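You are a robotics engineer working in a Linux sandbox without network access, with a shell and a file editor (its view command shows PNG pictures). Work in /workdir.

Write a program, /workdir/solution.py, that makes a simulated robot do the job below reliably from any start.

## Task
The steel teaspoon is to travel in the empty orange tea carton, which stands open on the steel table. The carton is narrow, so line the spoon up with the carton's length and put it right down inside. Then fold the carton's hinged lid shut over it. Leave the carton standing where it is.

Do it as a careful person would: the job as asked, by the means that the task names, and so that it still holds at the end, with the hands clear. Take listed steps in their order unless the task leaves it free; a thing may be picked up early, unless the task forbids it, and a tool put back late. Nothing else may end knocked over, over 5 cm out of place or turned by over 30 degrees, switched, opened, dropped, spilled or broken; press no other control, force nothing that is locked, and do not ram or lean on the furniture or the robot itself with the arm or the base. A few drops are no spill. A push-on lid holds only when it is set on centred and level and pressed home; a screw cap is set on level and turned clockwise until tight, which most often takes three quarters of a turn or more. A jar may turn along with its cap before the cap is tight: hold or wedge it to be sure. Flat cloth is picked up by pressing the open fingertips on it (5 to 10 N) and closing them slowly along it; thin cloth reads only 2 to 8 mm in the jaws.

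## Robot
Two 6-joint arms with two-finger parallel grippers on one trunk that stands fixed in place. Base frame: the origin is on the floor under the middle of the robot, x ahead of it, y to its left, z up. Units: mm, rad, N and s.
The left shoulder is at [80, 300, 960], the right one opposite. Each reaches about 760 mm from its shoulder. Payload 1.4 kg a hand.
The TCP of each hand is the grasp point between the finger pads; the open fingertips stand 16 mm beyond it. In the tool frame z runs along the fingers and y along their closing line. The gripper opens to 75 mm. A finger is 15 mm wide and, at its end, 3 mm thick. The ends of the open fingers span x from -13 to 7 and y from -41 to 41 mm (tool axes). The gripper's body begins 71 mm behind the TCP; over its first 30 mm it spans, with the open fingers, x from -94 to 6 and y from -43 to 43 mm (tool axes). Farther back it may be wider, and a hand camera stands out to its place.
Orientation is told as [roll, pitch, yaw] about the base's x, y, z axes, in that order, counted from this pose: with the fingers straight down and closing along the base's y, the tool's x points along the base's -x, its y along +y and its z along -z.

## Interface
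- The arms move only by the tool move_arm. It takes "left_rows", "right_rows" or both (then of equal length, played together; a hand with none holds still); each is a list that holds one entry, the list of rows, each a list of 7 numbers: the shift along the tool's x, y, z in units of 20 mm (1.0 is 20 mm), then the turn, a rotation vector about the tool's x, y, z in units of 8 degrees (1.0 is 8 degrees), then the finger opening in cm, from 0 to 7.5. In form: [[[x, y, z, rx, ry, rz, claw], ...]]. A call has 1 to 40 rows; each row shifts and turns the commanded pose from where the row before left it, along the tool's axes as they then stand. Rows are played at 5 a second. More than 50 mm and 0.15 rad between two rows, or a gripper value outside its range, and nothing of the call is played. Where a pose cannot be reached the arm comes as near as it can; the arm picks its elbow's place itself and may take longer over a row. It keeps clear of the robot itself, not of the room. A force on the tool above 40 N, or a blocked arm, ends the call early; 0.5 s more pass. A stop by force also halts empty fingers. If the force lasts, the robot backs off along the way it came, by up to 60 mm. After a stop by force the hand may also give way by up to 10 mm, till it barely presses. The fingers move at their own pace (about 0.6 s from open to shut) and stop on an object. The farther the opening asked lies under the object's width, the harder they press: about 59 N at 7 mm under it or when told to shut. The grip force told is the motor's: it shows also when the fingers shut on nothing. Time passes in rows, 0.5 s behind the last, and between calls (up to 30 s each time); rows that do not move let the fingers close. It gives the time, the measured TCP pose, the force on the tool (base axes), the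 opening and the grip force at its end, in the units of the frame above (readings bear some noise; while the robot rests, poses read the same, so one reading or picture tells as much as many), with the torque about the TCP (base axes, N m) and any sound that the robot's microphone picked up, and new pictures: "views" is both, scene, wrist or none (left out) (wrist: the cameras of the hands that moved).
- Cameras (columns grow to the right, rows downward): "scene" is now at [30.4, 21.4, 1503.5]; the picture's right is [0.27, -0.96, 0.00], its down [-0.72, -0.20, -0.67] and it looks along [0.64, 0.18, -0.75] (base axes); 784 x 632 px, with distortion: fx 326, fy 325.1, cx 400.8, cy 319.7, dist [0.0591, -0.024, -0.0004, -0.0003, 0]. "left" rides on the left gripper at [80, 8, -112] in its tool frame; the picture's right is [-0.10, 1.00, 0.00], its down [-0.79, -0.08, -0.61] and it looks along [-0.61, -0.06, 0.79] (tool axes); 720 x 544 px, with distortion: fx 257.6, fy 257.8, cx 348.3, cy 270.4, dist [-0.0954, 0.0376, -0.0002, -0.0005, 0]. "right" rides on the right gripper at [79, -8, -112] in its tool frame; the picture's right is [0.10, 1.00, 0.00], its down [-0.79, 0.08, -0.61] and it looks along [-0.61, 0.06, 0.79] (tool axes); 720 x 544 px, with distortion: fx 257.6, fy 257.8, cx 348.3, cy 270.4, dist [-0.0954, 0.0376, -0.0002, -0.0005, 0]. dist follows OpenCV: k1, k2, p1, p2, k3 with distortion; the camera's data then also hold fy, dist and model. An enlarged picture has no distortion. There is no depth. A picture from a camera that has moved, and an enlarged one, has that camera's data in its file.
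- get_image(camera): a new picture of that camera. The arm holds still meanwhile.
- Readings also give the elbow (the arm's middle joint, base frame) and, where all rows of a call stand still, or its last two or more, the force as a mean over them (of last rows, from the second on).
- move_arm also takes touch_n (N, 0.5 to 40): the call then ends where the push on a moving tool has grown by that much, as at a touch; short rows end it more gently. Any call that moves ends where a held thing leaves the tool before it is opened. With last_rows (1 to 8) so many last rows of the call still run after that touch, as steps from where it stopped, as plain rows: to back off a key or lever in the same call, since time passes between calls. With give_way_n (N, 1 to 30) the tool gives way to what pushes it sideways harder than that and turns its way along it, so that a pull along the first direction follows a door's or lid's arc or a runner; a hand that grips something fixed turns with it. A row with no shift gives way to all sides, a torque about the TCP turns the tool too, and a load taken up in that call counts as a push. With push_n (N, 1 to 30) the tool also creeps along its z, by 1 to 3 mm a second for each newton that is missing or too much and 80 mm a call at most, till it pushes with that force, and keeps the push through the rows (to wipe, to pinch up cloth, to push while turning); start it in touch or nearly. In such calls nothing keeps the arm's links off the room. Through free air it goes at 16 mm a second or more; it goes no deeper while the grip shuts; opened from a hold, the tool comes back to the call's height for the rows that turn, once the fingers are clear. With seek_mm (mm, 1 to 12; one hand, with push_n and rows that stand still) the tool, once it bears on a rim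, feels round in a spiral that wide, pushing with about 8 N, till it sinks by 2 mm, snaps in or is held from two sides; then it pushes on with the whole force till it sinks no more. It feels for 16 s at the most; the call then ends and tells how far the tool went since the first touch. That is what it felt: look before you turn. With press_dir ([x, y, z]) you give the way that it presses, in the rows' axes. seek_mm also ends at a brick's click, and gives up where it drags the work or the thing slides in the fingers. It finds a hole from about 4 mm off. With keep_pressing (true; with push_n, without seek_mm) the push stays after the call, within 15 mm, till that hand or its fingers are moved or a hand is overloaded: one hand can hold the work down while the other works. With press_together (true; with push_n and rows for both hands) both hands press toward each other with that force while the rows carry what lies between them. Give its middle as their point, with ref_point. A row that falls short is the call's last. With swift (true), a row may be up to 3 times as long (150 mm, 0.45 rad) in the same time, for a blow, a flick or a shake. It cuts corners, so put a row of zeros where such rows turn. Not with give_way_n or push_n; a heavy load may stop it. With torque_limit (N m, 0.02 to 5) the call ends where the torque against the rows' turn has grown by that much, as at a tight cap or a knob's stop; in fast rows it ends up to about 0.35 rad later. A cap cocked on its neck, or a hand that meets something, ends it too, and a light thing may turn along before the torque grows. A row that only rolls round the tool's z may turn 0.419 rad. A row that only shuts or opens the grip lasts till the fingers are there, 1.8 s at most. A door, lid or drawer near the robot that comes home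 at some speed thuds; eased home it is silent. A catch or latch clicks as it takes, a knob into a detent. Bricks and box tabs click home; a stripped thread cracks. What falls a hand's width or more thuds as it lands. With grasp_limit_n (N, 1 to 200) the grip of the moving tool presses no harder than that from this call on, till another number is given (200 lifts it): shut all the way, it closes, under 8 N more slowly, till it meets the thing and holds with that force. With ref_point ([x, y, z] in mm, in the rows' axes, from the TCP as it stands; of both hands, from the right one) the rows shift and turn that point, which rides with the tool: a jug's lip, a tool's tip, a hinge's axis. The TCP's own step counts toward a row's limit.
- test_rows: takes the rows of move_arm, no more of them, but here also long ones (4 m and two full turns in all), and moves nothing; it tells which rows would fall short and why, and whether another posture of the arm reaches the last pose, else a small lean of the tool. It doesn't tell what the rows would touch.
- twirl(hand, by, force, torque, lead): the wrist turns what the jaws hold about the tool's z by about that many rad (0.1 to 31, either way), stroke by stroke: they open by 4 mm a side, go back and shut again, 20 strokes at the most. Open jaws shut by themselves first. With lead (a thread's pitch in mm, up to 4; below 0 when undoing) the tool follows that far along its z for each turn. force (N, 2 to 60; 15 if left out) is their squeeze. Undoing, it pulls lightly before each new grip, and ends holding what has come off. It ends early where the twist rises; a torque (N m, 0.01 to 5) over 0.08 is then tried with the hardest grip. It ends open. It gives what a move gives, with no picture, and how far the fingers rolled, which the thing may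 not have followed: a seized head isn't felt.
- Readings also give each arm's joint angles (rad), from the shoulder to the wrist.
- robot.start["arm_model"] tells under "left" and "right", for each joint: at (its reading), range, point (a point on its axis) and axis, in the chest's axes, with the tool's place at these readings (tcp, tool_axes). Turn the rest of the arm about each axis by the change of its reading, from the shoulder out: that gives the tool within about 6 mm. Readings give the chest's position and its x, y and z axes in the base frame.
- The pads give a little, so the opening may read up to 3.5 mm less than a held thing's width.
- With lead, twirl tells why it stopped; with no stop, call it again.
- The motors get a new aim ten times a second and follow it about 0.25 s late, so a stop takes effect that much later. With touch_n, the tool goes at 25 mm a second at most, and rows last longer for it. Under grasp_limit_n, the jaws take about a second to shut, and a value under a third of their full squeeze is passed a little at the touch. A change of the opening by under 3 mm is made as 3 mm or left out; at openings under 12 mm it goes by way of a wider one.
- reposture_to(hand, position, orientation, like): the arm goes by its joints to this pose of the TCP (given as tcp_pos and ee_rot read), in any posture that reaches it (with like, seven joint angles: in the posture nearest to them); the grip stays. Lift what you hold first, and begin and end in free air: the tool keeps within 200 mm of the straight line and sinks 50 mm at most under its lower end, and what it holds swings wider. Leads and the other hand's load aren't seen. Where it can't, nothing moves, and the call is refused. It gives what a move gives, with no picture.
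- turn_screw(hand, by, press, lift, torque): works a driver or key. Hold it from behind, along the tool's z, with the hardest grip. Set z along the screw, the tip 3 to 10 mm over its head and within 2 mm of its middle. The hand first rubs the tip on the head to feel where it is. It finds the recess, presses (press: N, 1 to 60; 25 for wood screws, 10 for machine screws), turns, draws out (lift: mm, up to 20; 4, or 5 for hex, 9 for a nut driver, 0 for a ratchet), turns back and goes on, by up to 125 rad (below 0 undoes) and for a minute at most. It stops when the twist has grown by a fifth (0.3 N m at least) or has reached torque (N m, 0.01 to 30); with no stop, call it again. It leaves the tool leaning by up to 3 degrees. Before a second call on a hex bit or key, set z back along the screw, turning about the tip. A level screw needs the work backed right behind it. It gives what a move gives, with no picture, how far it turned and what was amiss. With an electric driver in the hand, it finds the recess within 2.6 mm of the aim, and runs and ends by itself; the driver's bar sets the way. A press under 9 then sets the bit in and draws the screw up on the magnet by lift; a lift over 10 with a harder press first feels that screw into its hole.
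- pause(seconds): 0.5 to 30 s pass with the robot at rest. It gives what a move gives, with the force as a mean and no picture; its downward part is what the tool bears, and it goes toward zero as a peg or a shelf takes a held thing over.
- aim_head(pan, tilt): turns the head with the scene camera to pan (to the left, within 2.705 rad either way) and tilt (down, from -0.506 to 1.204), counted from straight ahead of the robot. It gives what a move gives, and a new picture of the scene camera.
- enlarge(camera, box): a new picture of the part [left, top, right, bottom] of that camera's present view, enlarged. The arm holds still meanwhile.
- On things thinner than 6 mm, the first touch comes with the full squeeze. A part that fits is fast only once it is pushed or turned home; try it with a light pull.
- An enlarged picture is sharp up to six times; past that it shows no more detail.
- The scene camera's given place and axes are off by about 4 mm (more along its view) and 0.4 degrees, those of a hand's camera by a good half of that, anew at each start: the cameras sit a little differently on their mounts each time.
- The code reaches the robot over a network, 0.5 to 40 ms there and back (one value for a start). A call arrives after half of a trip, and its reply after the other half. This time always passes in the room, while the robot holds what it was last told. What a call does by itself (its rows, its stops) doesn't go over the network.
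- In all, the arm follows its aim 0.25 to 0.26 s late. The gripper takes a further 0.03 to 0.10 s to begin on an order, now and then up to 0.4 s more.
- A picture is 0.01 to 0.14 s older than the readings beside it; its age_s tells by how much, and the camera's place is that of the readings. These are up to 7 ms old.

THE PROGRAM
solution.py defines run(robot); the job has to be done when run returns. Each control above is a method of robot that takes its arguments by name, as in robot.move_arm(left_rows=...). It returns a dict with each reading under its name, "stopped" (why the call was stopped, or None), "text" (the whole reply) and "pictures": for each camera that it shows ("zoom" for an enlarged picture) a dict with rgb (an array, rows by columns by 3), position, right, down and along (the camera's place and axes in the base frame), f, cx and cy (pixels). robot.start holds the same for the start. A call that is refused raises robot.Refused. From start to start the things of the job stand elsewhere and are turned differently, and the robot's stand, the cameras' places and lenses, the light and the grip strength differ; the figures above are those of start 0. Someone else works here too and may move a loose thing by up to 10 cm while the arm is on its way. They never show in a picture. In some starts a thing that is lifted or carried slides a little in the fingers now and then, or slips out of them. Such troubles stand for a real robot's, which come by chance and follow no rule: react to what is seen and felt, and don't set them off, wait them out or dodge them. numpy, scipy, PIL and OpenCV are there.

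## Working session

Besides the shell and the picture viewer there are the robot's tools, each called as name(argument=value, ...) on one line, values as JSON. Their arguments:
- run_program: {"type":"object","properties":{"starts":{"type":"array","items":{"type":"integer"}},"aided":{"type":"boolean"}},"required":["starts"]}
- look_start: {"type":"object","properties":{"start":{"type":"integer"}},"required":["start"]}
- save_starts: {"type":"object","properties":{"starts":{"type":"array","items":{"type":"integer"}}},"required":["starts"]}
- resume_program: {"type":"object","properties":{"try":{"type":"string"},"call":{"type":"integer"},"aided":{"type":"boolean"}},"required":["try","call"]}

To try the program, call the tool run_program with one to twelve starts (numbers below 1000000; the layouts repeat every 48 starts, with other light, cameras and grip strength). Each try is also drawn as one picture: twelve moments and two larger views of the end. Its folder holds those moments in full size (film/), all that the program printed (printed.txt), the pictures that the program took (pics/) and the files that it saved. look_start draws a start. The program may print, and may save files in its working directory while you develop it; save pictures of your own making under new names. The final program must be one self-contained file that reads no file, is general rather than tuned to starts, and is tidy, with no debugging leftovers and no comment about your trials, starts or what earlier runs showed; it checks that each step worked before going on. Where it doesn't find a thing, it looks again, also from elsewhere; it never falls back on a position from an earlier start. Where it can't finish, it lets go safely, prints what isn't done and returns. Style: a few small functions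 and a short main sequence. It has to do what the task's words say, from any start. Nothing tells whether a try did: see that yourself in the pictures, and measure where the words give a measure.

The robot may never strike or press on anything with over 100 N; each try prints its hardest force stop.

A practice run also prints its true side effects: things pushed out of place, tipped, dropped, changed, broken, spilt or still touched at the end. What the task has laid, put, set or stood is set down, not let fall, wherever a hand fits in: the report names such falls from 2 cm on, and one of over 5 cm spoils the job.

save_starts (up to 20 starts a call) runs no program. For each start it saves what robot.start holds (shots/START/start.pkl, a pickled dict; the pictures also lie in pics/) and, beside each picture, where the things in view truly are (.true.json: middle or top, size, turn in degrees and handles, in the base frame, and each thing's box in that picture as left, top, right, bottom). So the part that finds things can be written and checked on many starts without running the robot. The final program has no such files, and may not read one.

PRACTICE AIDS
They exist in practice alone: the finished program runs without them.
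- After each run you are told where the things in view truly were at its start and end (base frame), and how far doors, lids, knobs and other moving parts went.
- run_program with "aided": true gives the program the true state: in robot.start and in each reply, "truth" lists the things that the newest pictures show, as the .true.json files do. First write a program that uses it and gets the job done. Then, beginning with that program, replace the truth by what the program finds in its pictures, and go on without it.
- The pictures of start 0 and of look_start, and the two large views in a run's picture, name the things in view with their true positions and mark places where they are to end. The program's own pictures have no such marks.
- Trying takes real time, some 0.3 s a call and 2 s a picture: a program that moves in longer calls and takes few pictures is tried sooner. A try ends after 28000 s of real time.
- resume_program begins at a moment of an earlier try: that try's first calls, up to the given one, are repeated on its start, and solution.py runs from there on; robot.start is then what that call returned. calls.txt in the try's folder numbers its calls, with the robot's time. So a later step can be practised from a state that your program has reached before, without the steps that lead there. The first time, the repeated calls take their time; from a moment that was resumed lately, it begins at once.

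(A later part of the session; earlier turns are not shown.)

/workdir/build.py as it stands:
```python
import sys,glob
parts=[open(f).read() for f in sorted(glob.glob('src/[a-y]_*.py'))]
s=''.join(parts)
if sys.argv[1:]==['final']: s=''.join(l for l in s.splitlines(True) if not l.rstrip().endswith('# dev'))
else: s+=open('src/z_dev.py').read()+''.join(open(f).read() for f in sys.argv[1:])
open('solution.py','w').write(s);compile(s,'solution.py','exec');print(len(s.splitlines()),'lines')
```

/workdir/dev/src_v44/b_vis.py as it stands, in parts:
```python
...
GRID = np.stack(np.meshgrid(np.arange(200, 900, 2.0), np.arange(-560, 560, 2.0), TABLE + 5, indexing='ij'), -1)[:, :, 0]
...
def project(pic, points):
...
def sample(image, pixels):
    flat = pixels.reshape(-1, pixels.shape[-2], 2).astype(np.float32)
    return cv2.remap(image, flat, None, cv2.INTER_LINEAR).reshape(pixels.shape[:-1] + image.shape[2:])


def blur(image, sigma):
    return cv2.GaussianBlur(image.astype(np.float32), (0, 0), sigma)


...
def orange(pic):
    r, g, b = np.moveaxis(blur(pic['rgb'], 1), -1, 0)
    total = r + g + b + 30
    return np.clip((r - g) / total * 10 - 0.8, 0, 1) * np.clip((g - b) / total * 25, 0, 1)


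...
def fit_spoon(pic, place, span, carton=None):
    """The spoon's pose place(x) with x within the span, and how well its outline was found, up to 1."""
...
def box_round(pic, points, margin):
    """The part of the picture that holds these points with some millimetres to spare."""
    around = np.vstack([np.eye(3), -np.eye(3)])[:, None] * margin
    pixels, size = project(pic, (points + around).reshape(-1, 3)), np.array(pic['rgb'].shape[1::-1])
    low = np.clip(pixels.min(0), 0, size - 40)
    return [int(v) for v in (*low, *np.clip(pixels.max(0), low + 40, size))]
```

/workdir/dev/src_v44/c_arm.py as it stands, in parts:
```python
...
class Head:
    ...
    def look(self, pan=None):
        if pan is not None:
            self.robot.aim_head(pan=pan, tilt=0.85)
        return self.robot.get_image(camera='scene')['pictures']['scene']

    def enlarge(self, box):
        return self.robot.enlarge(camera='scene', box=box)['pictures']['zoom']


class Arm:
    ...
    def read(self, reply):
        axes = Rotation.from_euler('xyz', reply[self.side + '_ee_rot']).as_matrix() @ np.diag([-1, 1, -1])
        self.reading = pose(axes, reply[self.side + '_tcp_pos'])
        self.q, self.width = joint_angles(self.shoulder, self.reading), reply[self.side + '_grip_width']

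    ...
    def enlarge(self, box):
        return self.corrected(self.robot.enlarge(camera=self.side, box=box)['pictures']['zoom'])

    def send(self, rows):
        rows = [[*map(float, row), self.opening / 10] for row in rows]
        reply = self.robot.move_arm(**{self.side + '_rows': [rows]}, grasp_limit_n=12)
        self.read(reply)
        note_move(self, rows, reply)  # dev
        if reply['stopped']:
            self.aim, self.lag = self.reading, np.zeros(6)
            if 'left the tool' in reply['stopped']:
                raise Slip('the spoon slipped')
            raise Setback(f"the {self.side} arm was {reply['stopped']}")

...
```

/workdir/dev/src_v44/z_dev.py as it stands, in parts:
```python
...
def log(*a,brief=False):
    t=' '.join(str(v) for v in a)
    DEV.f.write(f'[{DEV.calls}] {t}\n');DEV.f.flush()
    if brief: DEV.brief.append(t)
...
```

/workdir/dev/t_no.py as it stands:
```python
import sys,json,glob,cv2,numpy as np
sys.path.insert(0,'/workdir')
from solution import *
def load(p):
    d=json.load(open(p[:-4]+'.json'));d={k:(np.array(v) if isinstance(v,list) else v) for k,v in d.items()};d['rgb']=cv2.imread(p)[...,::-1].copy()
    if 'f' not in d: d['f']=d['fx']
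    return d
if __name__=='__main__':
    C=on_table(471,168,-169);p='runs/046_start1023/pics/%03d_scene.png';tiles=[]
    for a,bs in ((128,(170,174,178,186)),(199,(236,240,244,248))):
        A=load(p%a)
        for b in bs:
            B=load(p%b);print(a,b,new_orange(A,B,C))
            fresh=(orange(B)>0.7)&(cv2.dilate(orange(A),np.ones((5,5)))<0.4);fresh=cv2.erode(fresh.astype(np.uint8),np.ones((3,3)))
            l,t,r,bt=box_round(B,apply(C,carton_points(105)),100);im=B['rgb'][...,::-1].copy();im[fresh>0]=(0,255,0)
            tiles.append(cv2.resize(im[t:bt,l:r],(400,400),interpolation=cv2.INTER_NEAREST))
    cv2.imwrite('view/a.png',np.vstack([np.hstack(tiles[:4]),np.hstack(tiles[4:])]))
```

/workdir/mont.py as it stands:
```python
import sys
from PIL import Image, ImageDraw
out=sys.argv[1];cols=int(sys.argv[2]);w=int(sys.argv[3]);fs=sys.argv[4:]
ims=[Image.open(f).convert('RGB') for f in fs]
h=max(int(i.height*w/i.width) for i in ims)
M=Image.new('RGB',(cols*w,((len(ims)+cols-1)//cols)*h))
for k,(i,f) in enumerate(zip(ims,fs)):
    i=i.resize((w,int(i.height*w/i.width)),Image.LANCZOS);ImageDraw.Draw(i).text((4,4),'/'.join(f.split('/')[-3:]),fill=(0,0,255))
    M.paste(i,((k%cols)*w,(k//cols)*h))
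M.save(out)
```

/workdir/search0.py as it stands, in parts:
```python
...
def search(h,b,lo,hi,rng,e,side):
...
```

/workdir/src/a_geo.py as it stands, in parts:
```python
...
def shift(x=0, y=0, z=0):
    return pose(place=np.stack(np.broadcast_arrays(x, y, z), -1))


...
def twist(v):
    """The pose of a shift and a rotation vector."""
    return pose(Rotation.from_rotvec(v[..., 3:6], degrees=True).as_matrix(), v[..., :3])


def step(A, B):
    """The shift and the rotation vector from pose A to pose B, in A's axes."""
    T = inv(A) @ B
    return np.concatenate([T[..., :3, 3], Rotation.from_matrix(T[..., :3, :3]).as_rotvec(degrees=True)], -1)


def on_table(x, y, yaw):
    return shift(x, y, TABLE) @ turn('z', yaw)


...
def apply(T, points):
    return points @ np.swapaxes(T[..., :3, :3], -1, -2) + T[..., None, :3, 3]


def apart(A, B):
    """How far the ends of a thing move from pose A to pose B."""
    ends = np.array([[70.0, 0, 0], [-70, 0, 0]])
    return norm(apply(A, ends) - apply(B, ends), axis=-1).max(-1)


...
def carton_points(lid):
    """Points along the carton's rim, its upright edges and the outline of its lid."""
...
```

View /workdir/view/a.png

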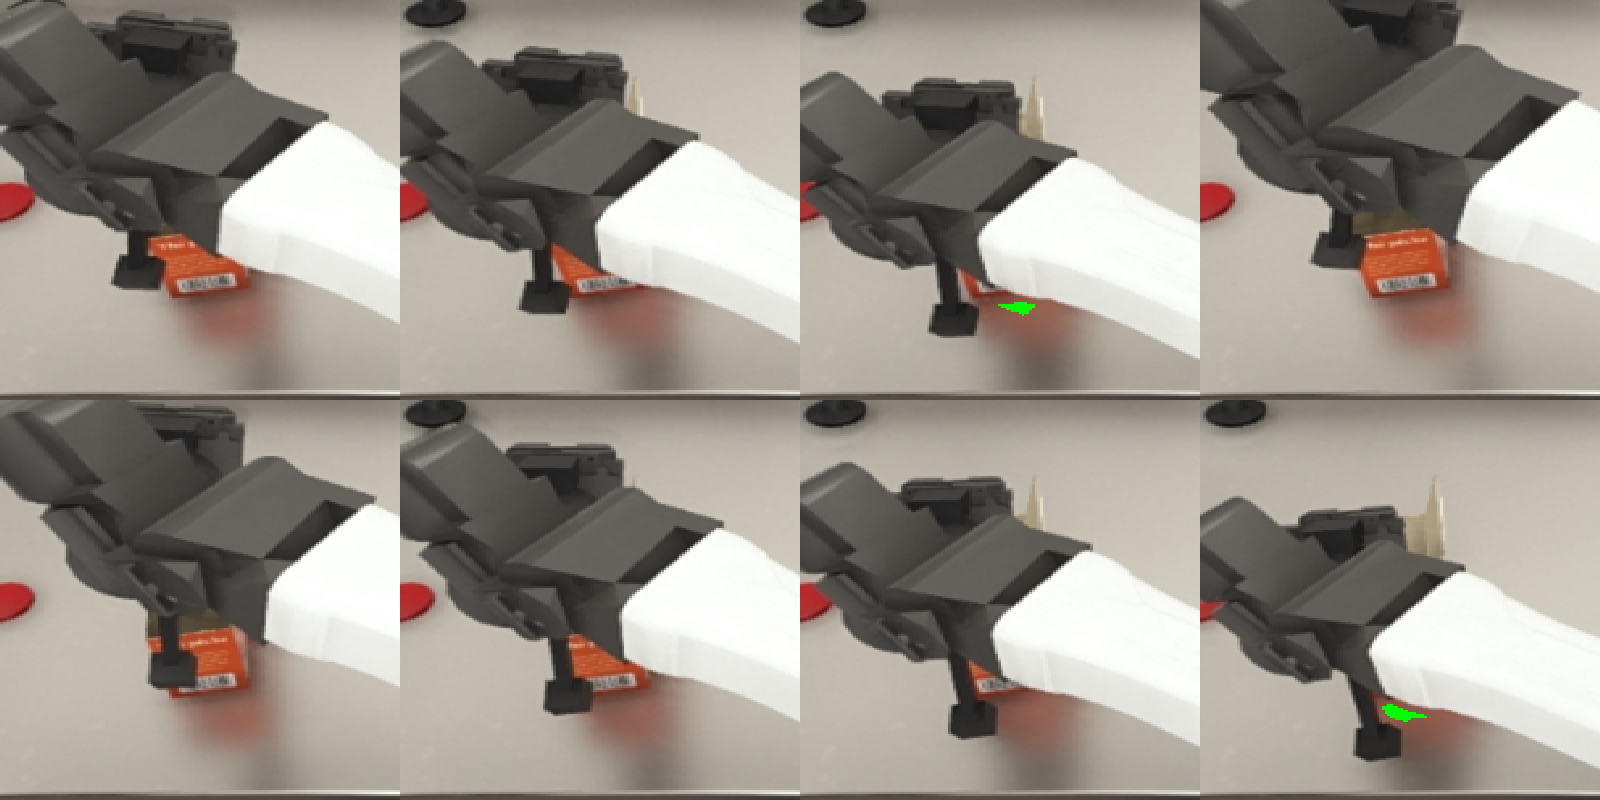

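```bash
cd /workdir; cat > dev/t_no2.py <<'EOF'
import sys,os,re,pickle
sys.path.insert(0,'/workdir/dev')
from t_no import *
def red(pic):
    r,g,b=np.moveaxis(blur(pic['rgb'],1),-1,0);t=r+g+b+30
    return (r-g)/t*np.clip((g-b)/t*25,0,1)
def centre(pic):
    patch=blur(sample(orange(pic),project(pic,GRID+[0,0,45])),20)
    return GRID[np.unravel_index(patch.argmax(),patch.shape)]
out=[]
for d in sorted(glob.glob('runs/0[34]*_start*')):
    if int(d[5:8])<30: continue
    P=sorted(glob.glob(d+'/pics/*.png'),key=lambda p:int(os.path.basename(p).split('_')[0]));A=None
    for i,p in enumerate(P[:-1]):
        if not p.endswith('scene.png') or p.endswith('000_scene.png'): continue
        n=int(os.path.basename(p).split('_')[0]);nxt=P[i+1]
        B=load(p)
        if nxt.endswith('%03d_zoom.png'%(n+1)):
            A=B;pa=p;C=None;continue
        if A is None or abs(np.array(A['along'])-B['along']).max()>1e-3: continue
        if C is None: c=centre(A);C=on_table(c[0],c[1],0);oa=cv2.dilate(orange(A),np.ones((5,5)));ra=cv2.dilate(red(A),np.ones((5,5)))
        l,t,r,bt=box_round(B,apply(C,carton_points(105)),100);ob=orange(B);rb=red(B)
        f=lambda m:int(cv2.erode(m.astype(np.uint8),np.ones((3,3)))[t:bt,l:r].sum())
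        v=[f((ob>0.7)&(oa<0.4)),f((ob>0.99)&(oa<0.4)),f((ob>0.7)&(oa<0.15)),f(rb-ra>0.09),f(rb-ra>0.11),f(rb-ra>0.13),f((ob>0.7)&(oa<0.4)&(rb-ra>0.11))]
        out.append((pa,p,v))
        if max(v)>3: print(d[5:],os.path.basename(pa)[:3],n,v,flush=True)
print(len(out));pickle.dump(out,open('/tmp/no2.pkl','wb'))
EOF
time python dev/t_no2.py
```

```text
031_start61 004 32 [420, 313, 375, 616, 544, 459, 396]
031_start87 182 221 [0, 0, 0, 10, 5, 1, 0]
031_start90 106 123 [0, 0, 0, 48, 5, 0, 0]
032_start70 098 124 [2, 0, 0, 16, 7, 0, 0]
032_start87 170 208 [0, 0, 0, 18, 11, 1, 0]
032_start87 170 212 [3, 0, 3, 14, 7, 3, 3]
033_start120 004 16 [1370, 1019, 1185, 2111, 1607, 1303, 1150]
033_start69 104 153 [6, 0, 0, 0, 0, 0, 0]
033_start69 104 156 [5, 0, 0, 0, 0, 0, 0]
034_start138 040 78 [0, 0, 0, 4, 1, 0, 0]
034_start186 123 139 [0, 0, 0, 12, 2, 0, 0]
038_start0 044 56 [156, 112, 137, 234, 194, 161, 154]
038_start0 044 58 [179, 133, 158, 263, 218, 182, 176]
038_start0 044 60 [208, 157, 186, 295, 253, 218, 206]
038_start0 044 62 [210, 160, 188, 304, 252, 221, 207]
038_start0 044 64 [218, 166, 196, 312, 266, 226, 216]
038_start0 044 66 [222, 176, 199, 309, 268, 231, 220]
038_start0 044 68 [230, 182, 207, 321, 273, 236, 229]
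038_start0 044 74 [206, 153, 184, 296, 253, 212, 204]
038_start0 044 76 [202, 155, 180, 293, 242, 209, 200]
038_start0 044 78 [218, 170, 195, 310, 263, 226, 216]
038_start0 044 80 [242, 194, 218, 332, 290, 249, 240]
038_start0 044 82 [256, 211, 232, 352, 308, 264, 255]
038_start0 044 84 [269, 224, 245, 366, 321, 283, 268]
038_start0 044 86 [266, 219, 241, 372, 323, 281, 265]
038_start0 044 88 [272, 222, 247, 387, 340, 298, 272]
038_start0 044 94 [197, 148, 175, 287, 239, 202, 195]
038_start0 044 96 [202, 156, 180, 294, 247, 208, 200]
038_start0 044 98 [214, 171, 193, 304, 264, 217, 214]
038_start0 044 100 [220, 176, 197, 312, 268, 229, 218]
038_start0 044 102 [243, 197, 219, 337, 289, 249, 241]
038_start0 044 104 [248, 199, 224, 340, 295, 256, 247]
038_start0 044 106 [242, 197, 218, 335, 288, 256, 241]
038_start0 044 108 [246, 199, 222, 343, 295, 257, 245]
038_start0 044 110 [241, 194, 217, 336, 291, 252, 240]
038_start0 044 116 [202, 159, 179, 277, 239, 204, 200]
038_start0 044 118 [230, 186, 206, 305, 269, 234, 226]
038_start0 044 120 [217, 177, 193, 297, 263, 224, 216]
038_start0 044 122 [251, 211, 226, 337, 297, 263, 251]
038_start0 044 124 [261, 223, 236, 339, 307, 271, 257]
038_start0 044 126 [250, 202, 226, 340, 299, 261, 249]
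038_start0 044 128 [262, 220, 236, 378, 331, 292, 261]
038_start0 044 130 [262, 218, 235, 391, 335, 295, 261]
038_start0 044 132 [254, 211, 227, 377, 331, 294, 253]
038_start0 044 134 [268, 224, 240, 405, 354, 309, 267]
038_start1 046 68 [5, 0, 0, 47, 26, 7, 0]
038_start1 046 84 [33, 24, 18, 101, 61, 27, 27]
038_start1 046 94 [5, 1, 5, 3, 1, 0, 1]
038_start1 046 98 [1, 0, 0, 9, 2, 0, 0]
038_start1 046 100 [6, 1, 2, 26, 8, 3, 2]
038_start1 046 102 [21, 15, 12, 56, 38, 22, 17]
038_start1 046 104 [48, 36, 33, 82, 59, 46, 36]
038_start1 046 106 [70, 56, 54, 119, 88, 66, 57]
038_start1 046 108 [119, 95, 97, 209, 168, 133, 102]
038_start1 046 114 [12, 5, 9, 28, 14, 3, 6]
038_start1 046 116 [0, 0, 0, 5, 0, 0, 0]
038_start1 046 118 [1, 0, 0, 19, 7, 0, 0]
038_start1 046 120 [4, 2, 1, 27, 13, 3, 2]
038_start1 046 122 [13, 9, 6, 46, 26, 14, 11]
038_start1 046 124 [36, 30, 26, 72, 53, 34, 33]
038_start1 046 126 [49, 40, 39, 90, 65, 45, 44]
038_start1 046 128 [90, 78, 76, 142, 108, 85, 82]
038_start2 038 50 [421, 307, 421, 470, 444, 412, 412]
038_start2 038 52 [420, 310, 420, 466, 444, 415, 411]
038_start2 038 54 [420, 301, 420, 472, 445, 414, 411]
038_start2 038 56 [421, 304, 421, 469, 445, 414, 413]
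038_start2 038 58 [421, 307, 421, 470, 445, 413, 413]
038_start2 038 60 [420, 303, 420, 467, 444, 415, 411]
038_start2 038 62 [421, 305, 421, 471, 446, 413, 412]
038_start2 038 64 [420, 305, 420, 471, 446, 415, 412]
038_start2 038 66 [420, 306, 420, 470, 446, 414, 412]
038_start2 038 68 [421, 302, 421, 467, 441, 415, 410]
038_start2 038 70 [420, 304, 420, 468, 444, 414, 411]
038_start42 045 65 [10, 7, 0, 26, 10, 9, 9]
038_start42 045 79 [8, 3, 0, 24, 9, 7, 8]
038_start42 045 81 [16, 9, 7, 30, 18, 16, 16]
038_start42 045 83 [27, 19, 17, 39, 29, 26, 27]
038_start42 045 85 [29, 26, 19, 49, 43, 29, 29]
038_start42 045 87 [33, 27, 23, 46, 37, 35, 31]
038_start42 045 89 [37, 26, 27, 47, 37, 33, 35]
038_start42 045 91 [41, 34, 31, 49, 46, 40, 39]
039_start0 043 60 [0, 0, 0, 4, 0, 0, 0]
039_start0 043 62 [20, 12, 17, 40, 31, 21, 19]
039_start0 043 64 [45, 39, 42, 73, 63, 53, 44]
039_start0 043 66 [62, 52, 60, 90, 78, 66, 62]
039_start0 043 68 [72, 60, 70, 101, 85, 76, 71]
039_start0 043 70 [80, 69, 78, 110, 95, 84, 80]
039_start0 043 72 [80, 69, 78, 108, 96, 85, 80]
039_start1 039 56 [34, 23, 22, 100, 67, 29, 28]
039_start1 039 58 [176, 146, 146, 302, 254, 214, 160]
039_start4 039 56 [20, 9, 10, 117, 83, 36, 17]
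039_start4 039 58 [133, 99, 114, 183, 152, 130, 126]
039_start42 039 56 [0, 0, 0, 14, 2, 0, 0]
039_start42 039 58 [32, 26, 20, 67, 45, 31, 31]
039_start42 039 60 [80, 65, 68, 134, 109, 93, 77]
043_start13 004 32 [701, 524, 460, 973, 739, 500, 515]
043_start2 040 59 [0, 0, 0, 9, 1, 0, 0]
043_start2 066 84 [0, 0, 0, 6, 0, 0, 0]
043_start4 039 58 [137, 110, 120, 285, 236, 194, 134]
043_start4 066 85 [62, 41, 51, 187, 143, 110, 58]
043_start4 092 109 [80, 64, 71, 155, 123, 97, 77]
043_start4 116 133 [61, 44, 49, 176, 145, 112, 58]
043_start42 039 58 [9, 5, 3, 15, 11, 8, 8]
043_start42 039 62 [23, 17, 17, 34, 25, 19, 22]
043_start42 039 66 [22, 16, 16, 32, 26, 15, 19]
044_start100 142 158 [2, 0, 0, 393, 173, 53, 0]
044_start100 142 165 [20, 12, 16, 55, 43, 24, 20]
044_start100 142 169 [190, 168, 178, 366, 287, 241, 190]
044_start100 142 173 [245, 217, 231, 389, 324, 273, 243]
044_start110 102 140 [10, 2, 10, 7, 2, 0, 2]
044_start110 102 144 [6, 0, 3, 0, 0, 0, 0]
044_start282 106 129 [36, 26, 34, 62, 53, 41, 35]
044_start282 106 133 [63, 50, 61, 96, 76, 69, 59]
044_start282 106 137 [54, 24, 53, 87, 66, 54, 47]
045_start1009 040 79 [4, 0, 4, 6, 3, 1, 3]
045_start1009 040 83 [5, 1, 5, 5, 1, 0, 1]
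045_start1010 004 16 [438, 128, 262, 445, 280, 213, 100]
045_start1011 004 37 [817, 626, 744, 1067, 947, 796, 778]
046_start1023 130 178 [54, 0, 0, 0, 0, 0, 0]
046_start1023 206 248 [73, 0, 24, 25, 2, 0, 2]
046_start1025 138 154 [2, 0, 0, 19, 0, 0, 0]
046_start1028 040 85 [18, 0, 0, 0, 0, 0, 0]
544
real	0m33.235s
user	0m27.541s
sys	0m2.400s
```

```bash
cd /workdir; p=runs/046_start1021/pics; python mont.py view/a.png 3 600 $p/189_left.png $p/190_zoom.png $p/192_scene.png $p/250_left.png $p/251_zoom.png $p/261_left.png
```

```text
(no output)
```

View /workdir/view/a.png

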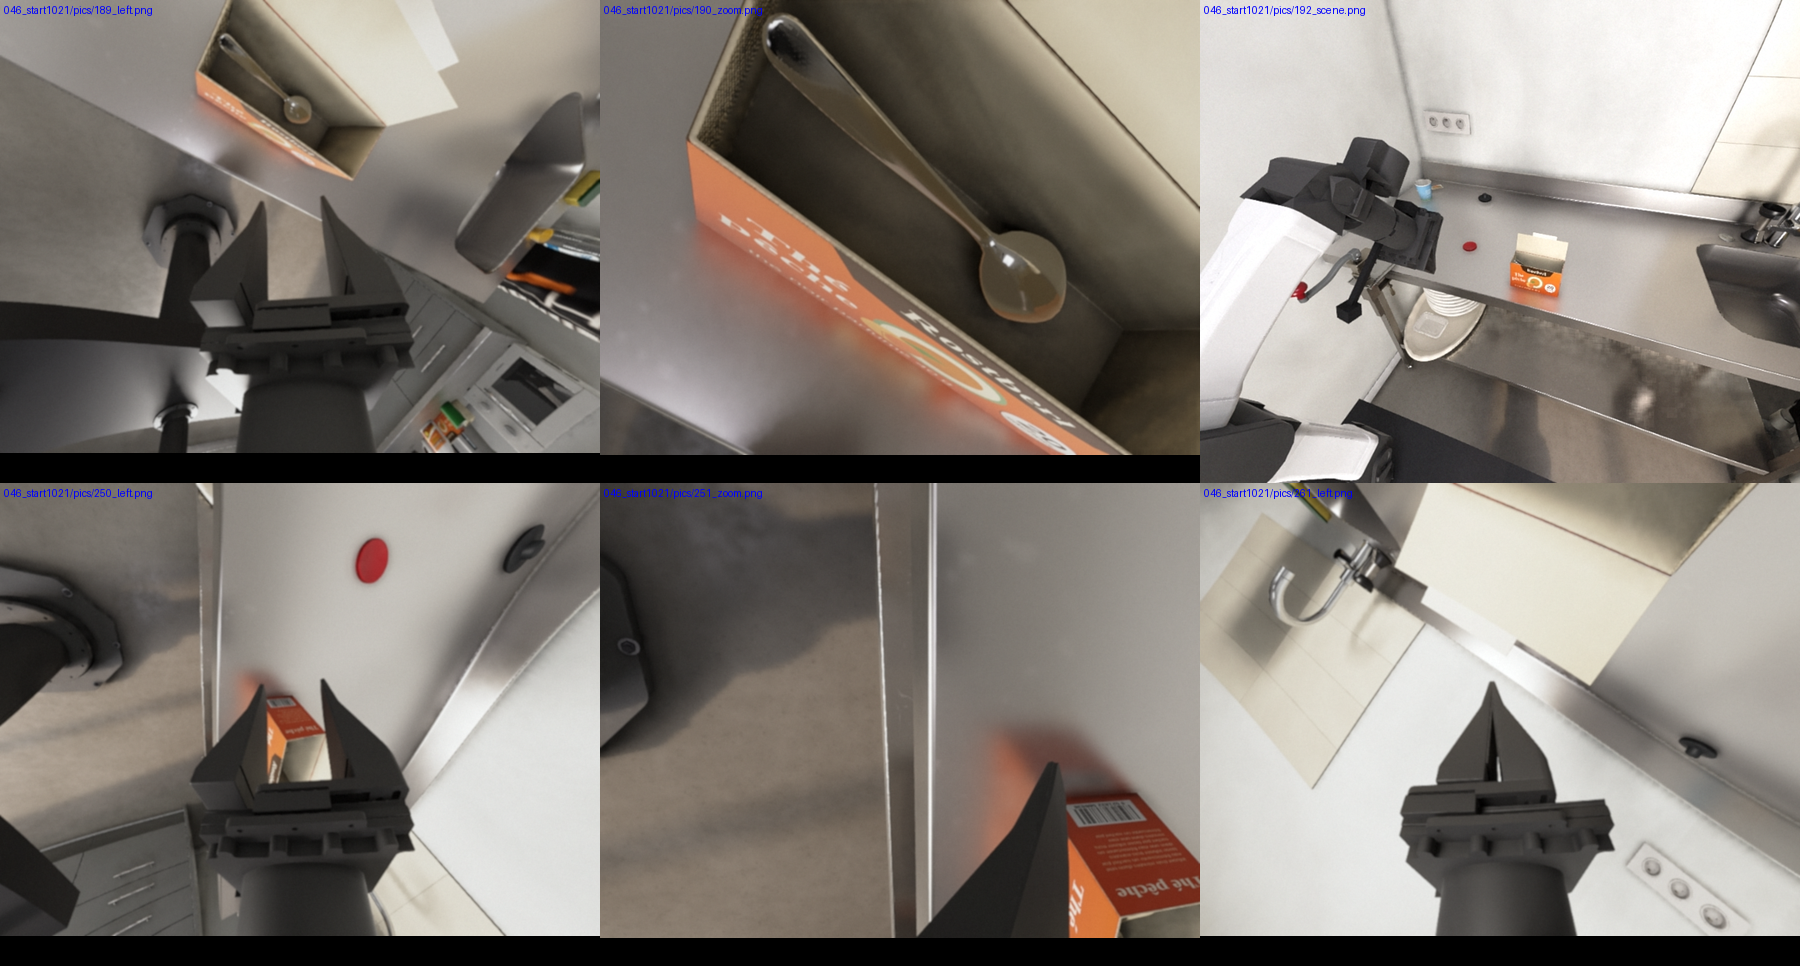

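```bash
cd /workdir; n=0; for f in runs/0{2,3,4}*/log.txt; do grep -v ' mv ' $f | grep -A1 'inside view' | grep spoon | awk -v f=$f '{q=substr($5,2)+0; if (q<0.62) print f, $0}' | cut -c1-170; done | tail -40; grep -h 'inside view' runs/0{2,3,4}*/log.txt | wc -l; awk '$1>=128 && $1<=172' runs/046_start1021/calls.txt | tr '\n' ';' | sed 's/ s / /g; s/move_arm/mv/g; s/get_image/IMG/g'; p=runs/046_start1021/pics; python mont.py view/a.png 4 450 $p/150_zoom.png $p/154_right.png $p/155_zoom.png $p/157_right.png $p/160_scene.png $p/168_scene.png $p/172_scene.png $p/186_zoom.png
```

```text
runs/023_start33/log.txt [156] spoon wrist o26 q0.34 [0.34, 0.24, 0.31, 0.32] [576.3, 111.0] err [-39.3, 233.6, 6.6] yaw 77.7 tilt est 19 true 5
runs/026_start9/log.txt [138] spoon wrist o20 q0.43 [0.41, 0.43, 0.34, 0.42] [566.7, 112.2] err [113.0, 279.5, 3.0] yaw 124.0 tilt est 149 true 13
runs/029_start44/log.txt [211] spoon wrist o29 q0.39 [0.39, 0.35, 0.3, 0.34] [565.0, 72.8] err [44.9, 227.9, 4.5] yaw -124.3 tilt est 22 true 18
runs/029_start44/log.txt [304] spoon wrist o43 q0.60 [0.6, 0.58, 0.38, 0.42] [560.3, 44.3] err [-5.9, 6.2, 3.8] yaw 6.1 tilt est 3 true 5
74
128 227.6 IMG;129 227.7 enlarge;130 228.9 pause;131 228.9 IMG;132 229.1 enlarge;133 230.2 mv;134 230.2 IMG;135 231.4 mv;136 232.7 mv;137 233.8 mv;138 233.8 IMG;139 235.0 mv;140 236.1 mv;141 237.2 mv;142 237.3 IMG;143 238.4 mv;144 239.5 mv;145 240.7 mv;146 240.7 IMG;147 242.0 mv;148 243.3 mv;149 244.5 mv;150 245.4 mv;151 246.8 mv;152 248.1 mv;153 249.3 mv;154 250.2 mv;155 251.3 mv;156 252.4 mv;157 257.0 mv;158 257.0 IMG;159 257.0 enlarge;160 263.3 mv;161 264.3 pause;162 264.3 IMG;163 264.3 enlarge;164 269.3 mv;165 270.5 IMG;166 271.3 enlarge;167 272.5 enlarge;168 273.7 enlarge;169 275.0 enlarge;170 276.2 enlarge;171 283.1 mv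;172 284.1 pause;
```

View /workdir/view/a.png

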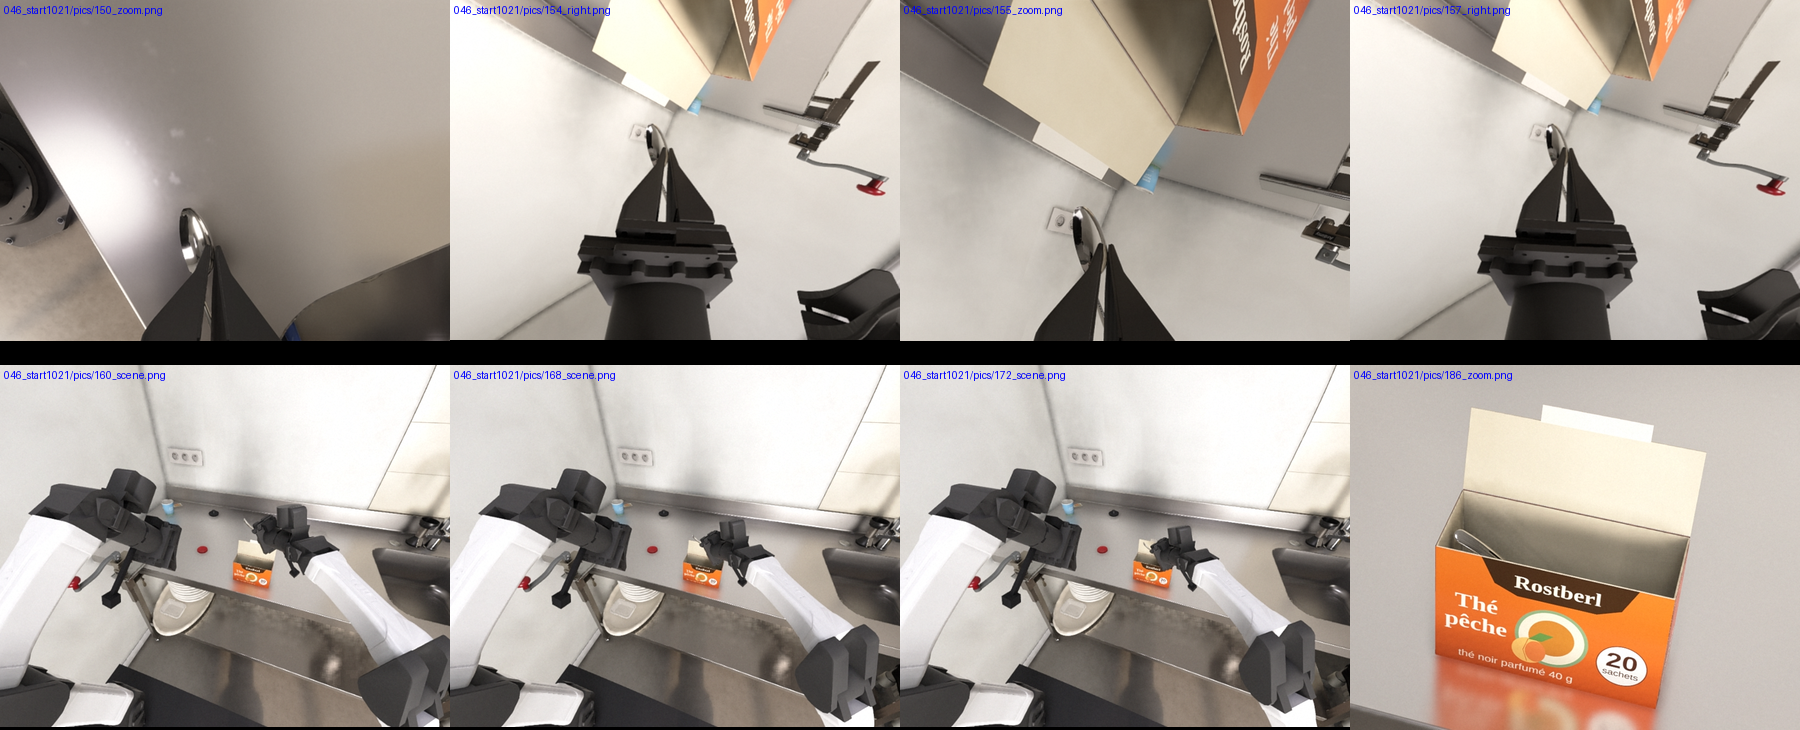

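```bash
cd /workdir; awk '$1>=95 && $1<=128' runs/046_start1021/calls.txt | tr '\n' ';' | sed 's/ s / /g; s/move_arm/mv/g; s/get_image/IMG/g'; echo; ls runs/046_start1021/pics/*.png | xargs -n1 basename | head -50 | tail -30 | tr '\n' ' '; echo; python - <<'EOF'
import glob,re,collections
rows=[]
for f in sorted(glob.glob('runs/0*/log.txt')):
    if int(f[5:8])<24: continue
    g=None
    for l in open(f):
        if '] ease' in l: g=re.search(r'f\d+ s-?\d+ p-?\d+ l-?\d+',l).group(0)
        if '] hold' in l:
            m=re.search(r'hold (o\d+) q(-?[\d.]+) w ([\d.]+) (\[.*?\]) nominal (.*)\| fit (.*)',l)
            if m: rows.append((f[5:-8],g,m.group(1),float(m.group(2)),float(m.group(3)),m.group(4),m.group(5),m.group(6)))
print(len(rows))
import numpy as np
for fa in ('f0 ','f180'):
    q=np.array([r[3] for r in rows if r[1].startswith(fa)]);w=np.array([r[4] for r in rows if r[1].startswith(fa)])
    print(fa,len(q),np.percentile(q,[0,2,5,10,25,50,75]).round(2),np.percentile(w,[0,2,5,10,25,50,75,100]).round(1))
for r in rows:
    if r[3]<=0.62 or r[4]<6: print(r[:5],r[6][:70])
EOF
```

```text
95 168.3 mv;96 169.4 mv;97 170.6 mv;98 171.9 mv;99 172.8 mv;100 173.8 mv;101 174.9 mv;102 176.2 mv;103 178.3 mv;104 181.8 mv;105 181.9 IMG;106 181.9 enlarge;107 182.7 IMG;108 183.6 enlarge;109 191.4 mv;110 196.4 mv;111 197.4 pause;112 197.4 IMG;113 197.4 enlarge;114 199.7 mv;115 201.4 mv;116 202.6 mv;117 203.7 mv;118 205.0 mv;119 205.9 mv;120 206.8 mv;121 210.0 mv;122 212.1 mv;123 213.1 pause;124 213.1 IMG;125 213.1 enlarge;126 226.6 mv;127 227.6 pause;128 227.6 IMG;
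042_zoom.png 048_right.png 049_zoom.png 092_scene.png 093_zoom.png 094_scene.png 095_zoom.png 100_right.png 101_zoom.png 128_scene.png 129_zoom.png 130_scene.png 131_zoom.png 136_right.png 137_zoom.png 149_right.png 150_zoom.png 154_right.png 155_zoom.png 157_right.png 158_zoom.png 160_scene.png 164_scene.png 168_scene.png 172_scene.png 185_scene.png 186_zoom.png 189_left.png 190_zoom.png 192_scene.png xargs: basename: terminated by signal 13
Traceback (most recent call last):
  File "<stdin>", line 7, in <module>
AttributeError: 'NoneType' object has no attribute 'group'
```

```bash
cd /workdir; cat > dev/stat_hold2.py <<'EOF'
import glob,re,collections
rows=[]
for f in sorted(glob.glob('runs/0*/log.txt')):
    if int(f[5:8])<20: continue
    g='?'
    for l in open(f):
        if '] ease' in l or '] PICK' in l:
            m=re.search(r'f\d+ s-?\d+ p-?\d+( l-?\d+)?',l)
            if m: g=m.group(0)
        if '] hold' in l:
            m=re.search(r'hold (o\d+) q(-?[\d.]+) w ([\d.]+) (\[.*?\]) nominal (.*)\| fit (.*)',l)
            if m: rows.append((f[5:-8],g,m.group(1),float(m.group(2)),float(m.group(3)),m.group(4),m.group(5),m.group(6)))
print(len(rows))
import numpy as np
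for fa in ('f0 ','f180'):
    q=np.array([r[3] for r in rows if r[1].startswith(fa)]);w=np.array([r[4] for r in rows if r[1].startswith(fa)])
    print(fa,len(q),np.percentile(q,[0,2,5,10,25,50,75]).round(2),np.percentile(w,[0,2,5,10,25,50,75,100]).round(1))
for r in rows:
    if r[3]<=0.62 or r[4]<6: print(r[:5],r[6][:70])
EOF
python dev/stat_hold2.py; p=runs/046_start1021/pics; python mont.py view/a.png 4 450 $p/131_zoom.png $p/136_right.png $p/137_zoom.png $p/149_right.png
```

```text
258
f0  162 [0.45 0.67 0.68 0.7  0.74 0.76 0.81] [6.7 6.8 6.8 7.  7.2 7.4 7.9 8.6]
f180 11 [0.   0.   0.   0.   0.25 0.56 0.92] [6.7 6.7 6.7 6.7 7.4 8.  8.  8.4]
('024_start38', 'f180 s-58 p-16 l2', 'o31', 0.0, 8.4) err [3.2, -4.4, 21.9] yaw -0.3 tilt est 6 true 11 
('024_start38', 'f180 s-47 p-32 l12', 'o44', 0.52, 8.0) err [7.3, -5.5, 22.0] yaw -2.6 tilt est 9 true 17 
('024_start38', 'f180 s-47 p-32 l12', 'o45', 0.5, 7.6) err [-10.3, 16.2, 1.5] yaw 50.7 tilt est 62 true 86 
('024_start42', 'f0 s-58 p0 l-12', 'o50', 0.45, 8.2) err [5.9, -1.3, -2.9] yaw 19.1 tilt est 85 true 84 
('024_start46', 'f180 s-58 p-40 l-3', 'o12', 0.0, 8.0) err [0.3, -2.1, 1.4] yaw 1.0 tilt est 6 true 15 
('024_start46', 'f180 s-58 p-40 l-3', 'o13', 0.0, 8.0) err [1.6, 0.4, -1.5] yaw 1.4 tilt est 75 true 71 
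('030_start2', '?', 'o26', 0.62, 6.8) err [-4.2, -1.3, -1.8] yaw -2.9 tilt est 21 true 21 
('030_start2', '?', 'o84', 0.0, 7.2) err [0.3, -3.9, 0.6] yaw -0.9 tilt est 18 true 24 
('030_start2', '?', 'o96', 0.56, 6.5) err [-2.5, -0.1, 0.8] yaw -0.9 tilt est 19 true 12 
('030_start2', '?', 'o99', 0.51, 7.6) err [-2.9, -0.4, -0.4] yaw 0.8 tilt est 18 true 15 
('030_start25', '?', 'o21', 0.0, 7.4) err [-2.4, 0.3, -3.5] yaw 0.9 tilt est 20 true 22 
('030_start25', '?', 'o24', 0.61, 6.6) err [0.9, -0.4, -1.8] yaw -1.6 tilt est 14 true 15 
('030_start25', '?', 'o27', 0.0, 7.4) err [2.6, 0.6, -1.7] yaw 0.8 tilt est 8 true 7 
('030_start25', '?', 'o32', 0.43, 7.7) err [-2.5, -0.3, -4.0] yaw 0.4 tilt est 7 true 7 
('030_start25', '?', 'o37', 0.59, 7.3) err [-1.4, 0.5, 1.9] yaw -0.5 tilt est 15 true 16 
('030_start25', '?', 'o40', 0.56, 7.6) err [-2.0, 1.1, -2.6] yaw -0.9 tilt est 5 true 5 
('030_start25', '?', 'o43', 0.0, 7.3) err [-1.9, 2.0, -3.4] yaw 2.5 tilt est 18 true 15 
('030_start25', '?', 'o49', 0.58, 6.9) err [-3.0, -0.5, -2.8] yaw 0.6 tilt est 20 true 15 
('030_start25', '?', 'o54', 0.57, 6.9) err [-2.1, -0.1, -1.5] yaw 0.7 tilt est 20 true 13 
('030_start25', '?', 'o57', 0.0, 7.1) err [-3.4, 1.3, -2.9] yaw 3.3 tilt est 21 true 18 
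('030_start25', '?', 'o60', 0.58, 7.6) err [-1.3, -0.0, -1.2] yaw 1.5 tilt est 13 true 10 
('030_start25', '?', 'o66', 0.0, 7.3) err [-0.9, 0.9, -1.8] yaw 1.3 tilt est 19 true 15 
('030_start25', '?', 'o69', 0.0, 7.1) err [-0.5, 3.2, -2.6] yaw 3.5 tilt est 17 true 10 
('030_start25', '?', 'o72', 0.59, 6.9) err [-2.6, 3.1, -3.4] yaw 2.3 tilt est 21 true 18 
('030_start25', '?', 'o78', 0.58, 6.9) err [-1.0, 1.1, -2.8] yaw 0.5 tilt est 20 true 14 
('030_start25', '?', 'o81', 0.0, 7.1) err [-2.0, 2.0, -3.1] yaw 3.3 tilt est 16 true 12 
('030_start25', '?', 'o84', 0.0, 7.1) err [-0.5, 0.7, -1.3] yaw 1.2 tilt est 19 true 12 
('030_start25', '?', 'o90', 0.0, 7.1) err [0.1, 0.3, -1.5] yaw -0.1 tilt est 19 true 9 
('030_start25', '?', 'o93', 0.0, 7.1) err [-1.1, 2.4, -3.5] yaw 2.7 tilt est 20 true 16 
('030_start27', '?', 'o41', 0.0, 7.2) err [-2.3, -0.5, -0.9] yaw 0.1 tilt est 17 true 15 
('030_start27', '?', 'o46', 0.0, 7.4) err [-4.1, -0.3, -1.2] yaw -0.3 tilt est 17 true 19 
('030_start27', '?', 'o56', 0.54, 6.7) err [-2.8, 0.8, -2.6] yaw 0.0 tilt est 5 true 7 
('030_start27', '?', 'o73', 0.55, 7.0) err [-3.9, -0.1, -1.3] yaw 0.7 tilt est 17 true 14 
('030_start27', '?', 'o78', 0.0, 7.2) err [-2.8, -0.3, -1.7] yaw -2.2 tilt est 13 true 14 
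('030_start27', '?', 'o85', 0.58, 6.5) err [-4.5, -2.1, -2.6] yaw -1.9 tilt est 15 true 16 
('030_start27', '?', 'o88', 0.0, 7.2) err [-3.5, -1.7, -2.3] yaw -1.9 tilt est 16 true 19 
('030_start27', '?', 'o97', 0.56, 6.7) err [-5.5, 0.9, -1.9] yaw 0.2 tilt est 20 true 14 
('030_start43', '?', 'o18', 0.62, 6.8) err [-1.2, 5.7, -2.3] yaw -3.4 tilt est 15 true 11 
('032_start89', 'f180 s-33 p-40 l7', 'o21', 0.56, 6.7) err [2.3, -3.7, 1.0] yaw 0.2 tilt est 14 true 6 
('032_start89', 'f180 s-33 p-40 l7', 'o22', 0.57, 6.7) err [2.7, 1.6, -5.2] yaw 2.0 tilt est 80 true 82 
('044_start93', 'f0 s-44 p24 l0', 'o12', 0.52, 6.9) err [-3.6, -12.2, -2.1] yaw 0.2 tilt est 5 true 8 
('044_start93', 'f0 s-44 p24 l0', 'o13', 0.5, 6.9) err [0.8, -8.6, -17.3] yaw 0.2 tilt est 72 true 73 
```

View /workdir/view/a.png

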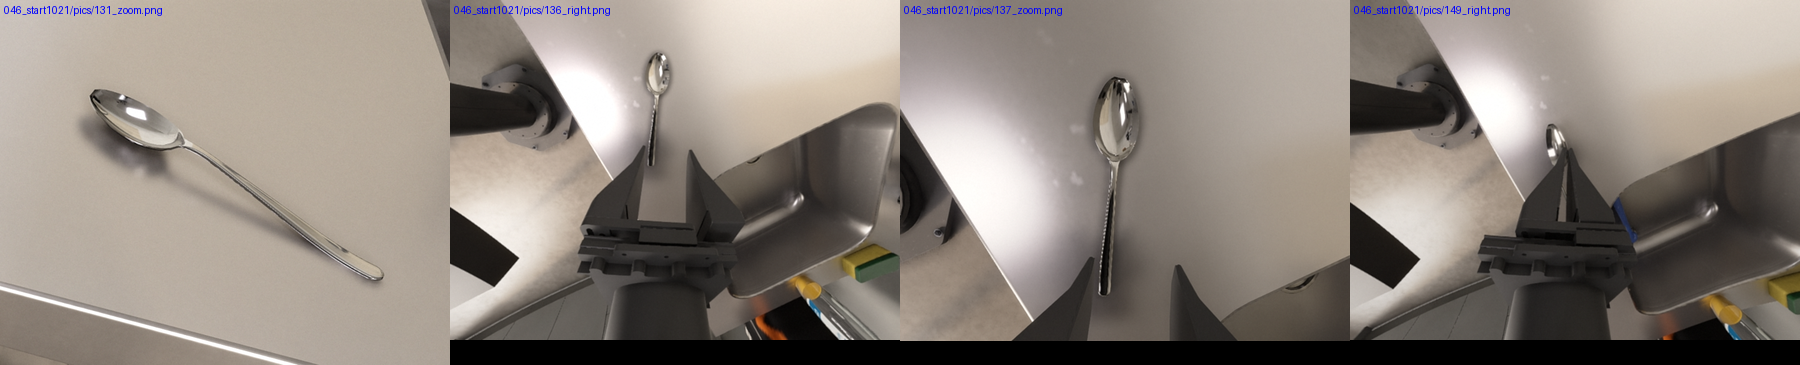

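```bash
cd /workdir; cp solution.py dev/final_v45.py; cat > solution.py <<'EOF'
def run(robot):
    r = robot.pause(seconds=0.5)
    print({k: r[k] for k in r if k.startswith('right_')})
    for cam in ('right', 'scene'):
        r = robot.get_image(camera=cam)
        print([t for t in r.get('truth', []) if t['name'] == 'teaspoon'])
    robot.enlarge(camera='right', box=[260, 150, 440, 330])
EOF
```

```text
(no output)
```

resume_program(try="046_start1021", call=122, aided=true)

```text
start 1021: the program ran to its end; ended at 213 s after 4 calls; force stops 0; side effects: teaspoon is still touched; picture: runs/047_start1021/film.png
truly, at the start (base frame, mm): teaspoon middle [737.0, -118.0, 911.0], turned 106.0 degrees; tea box middle [587.0, 118.0, 954.0], turned -91.0 degrees; tea box lid middle [624.0, 117.0, 1036.0], turned to 105.0 degrees (shut 0.0, open 105.0); red jar lid middle [699.0, 400.0, 907.0], turned -90.0 degrees; can opener head middle [445.0, 643.0, 917.0], slid to -0.0 (shut 0.0, open 100.0); can opener crank middle [353.0, 643.0, 1017.0], turned to 0.0 degrees (shut 0.0, open 360.0)
truly, at the end (base frame, mm): teaspoon middle [565.0, -327.0, 951.0], turned 77.0 degrees; tea box middle [587.0, 118.0, 954.0], turned -91.0 degrees; tea box lid middle [624.0, 117.0, 1036.0], turned to 105.0 degrees (shut 0.0, open 105.0); can opener crank middle [353.0, 643.0, 1017.0], turned to 0.0 degrees (shut 0.0, open 360.0); dish brush middle [665.0, -590.0, 733.0], turned -87.0 degrees; can opener head middle [445.0, 643.0, 917.0], slid to -0.0 (shut 0.0, open 100.0)
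truly, parts that move: tea box lid turns from 0 (shut) to 105 (open) degrees: 105 at the start, 105 to 105 on the way, 105 at the end; can opener head slides from 0 (shut) to 100 (open) mm: -0 at the start, -0 to -0 on the way, -0 at the end; can opener crank turns from 0 (shut) to 360 (open) degrees: 0 at the start, 0 to 0 on the way, 0 at the end
{'right_tcp_pos': [577.2, -286.7, 966.8], 'right_ee_rot': [0.068, 0.295, -1.96], 'right_contact_force': [0.5, 0.3, -2.0], 'right_mean force': [-0.1, 0.27, -1.96], 'right_torque': [0.0, -0.02, 0.0], 'right_grip_width': 3.2, 'right_gripper_force': 13.7, 'right_joint angles': [-0.138, 0.859, 0.0, 0.738, 1.401, 1.304, 1.852], 'right_elbow': [278.0, -329.8, 1132.8]}
[{'name': 'teaspoon', 'centre': [565.0, -327.0, 951.0], 'size': [140.0, 29.0, 14.0], 'yaw': 77.0, 'tilt': 48, 'foot_top_z': [935.0, 967.0], 'handles': [[561.0, -346.0, 951.0]]}]
[{'name': 'teaspoon', 'centre': [565.0, -327.0, 951.0], 'size': [140.0, 29.0, 14.0], 'yaw': 77.0, 'tilt': 48, 'foot_top_z': [935.0, 967.0], 'handles': [[561.0, -346.0, 951.0]]}]
```

```bash
cd /workdir; python build.py final; cat > dev/t_hold2.py <<'EOF'
import sys,glob,pickle,re
sys.path.insert(0,'/workdir')
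from solution import *
from multiprocessing import Pool
def one(f):
    meta,png,ex,truth=pickle.load(open(f,'rb'));pic=dict(meta,rgb=cv2.imdecode(png,1)[...,::-1].copy())
    held=ex['held'];spoon=pic['tool']@held;pivot=shift(*apply(inv(held),np.array([[1,0,14.0]]))[0])
    place=lambda x:spoon@pivot@twist(x)@inv(pivot)
    out=[]
    for span in ([8,1,1.5,15,14,8.],[18,1,1.5,15,14,8.]):
        T,q=fit_spoon(pic,place,np.array(span),ex['carton']);out.append((q,T))
    return f,held[0,0],out[0][0],out[1][0],apart(out[0][1],out[1][1]),step(spoon@pivot,out[1][1]@pivot),held[2,0],held[2,2],pic['opening']
fs=[f for f in sorted(glob.glob('runs/0*/d*_hold.pkl')) if int(f[5:8])>=31 or int(f[5:8]) in (26,27,28,29)]
with Pool(2) as p: R=p.map(one,fs)
pickle.dump(R,open('/tmp/hold2.pkl','wb'));print(len(R))
q=np.array([r[2:4] for r in R]);print(np.percentile(q,[0,2,5,10,25,50],axis=0).round(2).T)
for r in R:
    if min(r[2:4])<0.68 or r[4]>3: print(r[0][5:],np.round(r[1:5],2),r[5].round(0),np.round(r[6:],2))
EOF
time python dev/t_hold2.py; python - <<'EOF'
import glob,re,numpy as np
W=[]
for f in sorted(glob.glob('/workdir/runs/0*/log.txt')):
    if int(f.split('/')[-2][:3])<26: continue
    L=open(f).read().split('\n')
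    for i,l in enumerate(L):
        if re.match(r'\[\d+\] in o',l):
            for m in L[i-1::-1]:
                g=re.search(r' mv .* w ([\d.]+)',m)
                if g: W.append((float(g.group(1)),f));break
W.sort();print(len(W),W[:5],W[-3:])
EOF
```

```text
1315 lines
122
[[0.5  0.56 0.68 0.69 0.71 0.74]
 [0.48 0.67 0.68 0.69 0.72 0.75]]
026_start2/d12_hold.pkl [1.   0.7  0.72 5.51] [ 1. -1. -1. -0.  1.  0.] [ 0. -1.  8.]
027_start5/d16_hold.pkl [0.99 0.75 0.77 3.14] [-1. -0. -1. -3. -1. -1.] [ 0.14 -0.98  7.2 ]
029_start36/d12_hold.pkl [0.96 0.67 0.67 0.03] [ 1. -1. -1.  6. -1.  0.] [-0.28 -0.95  7.4 ]
029_start40/d21_hold.pkl [0.95 0.68 0.67 0.18] [ 1. -1. -0.  1. -1. -0.] [ 0.3  -0.95  7.2 ]
031_start56/d16_hold.pkl [0.99 0.66 0.69 0.25] [-2. -1. -0.  5.  1.  2.] [ 0.14 -0.98  7.2 ]
031_start56/d71_hold.pkl [1.   0.68 0.67 0.24] [-1. -1. -0. -1.  0.  1.] [ 0.   -0.99  7.4 ]
032_start89/d21_hold.pkl [-0.77  0.55  0.54  1.05] [-9. -0. -0.  5.  4. -2.] [ 0.64 -0.76  6.7 ]
032_start89/d22_hold.pkl [-0.77  0.56  0.48  4.52] [-5. -1.  0.  4.  2.  0.] [ 0.64 -0.76  6.7 ]
033_start65/d21_hold.pkl [0.99 0.8  0.78 3.17] [ 1. -1.  1. -0.  1. -0.] [-0.13 -0.99  7.3 ]
034_start234/d36_hold.pkl [0.96 0.69 0.68 1.56] [ 2. -1.  0.  4.  4. -0.] [-0.28 -0.95  7.2 ]
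034_start234/d45_hold.pkl [0.91 0.68 0.72 0.18] [ 2.  1.  1.  1.  1. -0.] [-0.41 -0.91  7.5 ]
044_start93/d12_hold.pkl [0.91 0.5  0.67 5.22] [-14.  -1.  -0.   1.  -1.   1.] [-0.41 -0.91  6.9 ]
044_start93/d13_hold.pkl [0.91 0.52 0.78 6.78] [-14.  -0.   0.  -1.   0.  -0.] [-0.41 -0.91  6.9 ]
54 [(6.7, '/workdir/runs/032_start87/log.txt'), (6.7, '/workdir/runs/032_start89/log.txt'), (6.8, '/workdir/runs/031_start56/log.txt'), (6.8, '/workdir/runs/032_start104/log.txt'), (6.8, '/workdir/runs/032_start59/log.txt')] [(7.7, '/workdir/runs/044_start135/log.txt'), (7.8, '/workdir/runs/026_start7/log.txt'), (8.0, '/workdir/runs/026_start2/log.txt')]
real	0m29.801s
user	0m52.507s
sys	0m3.759s
```

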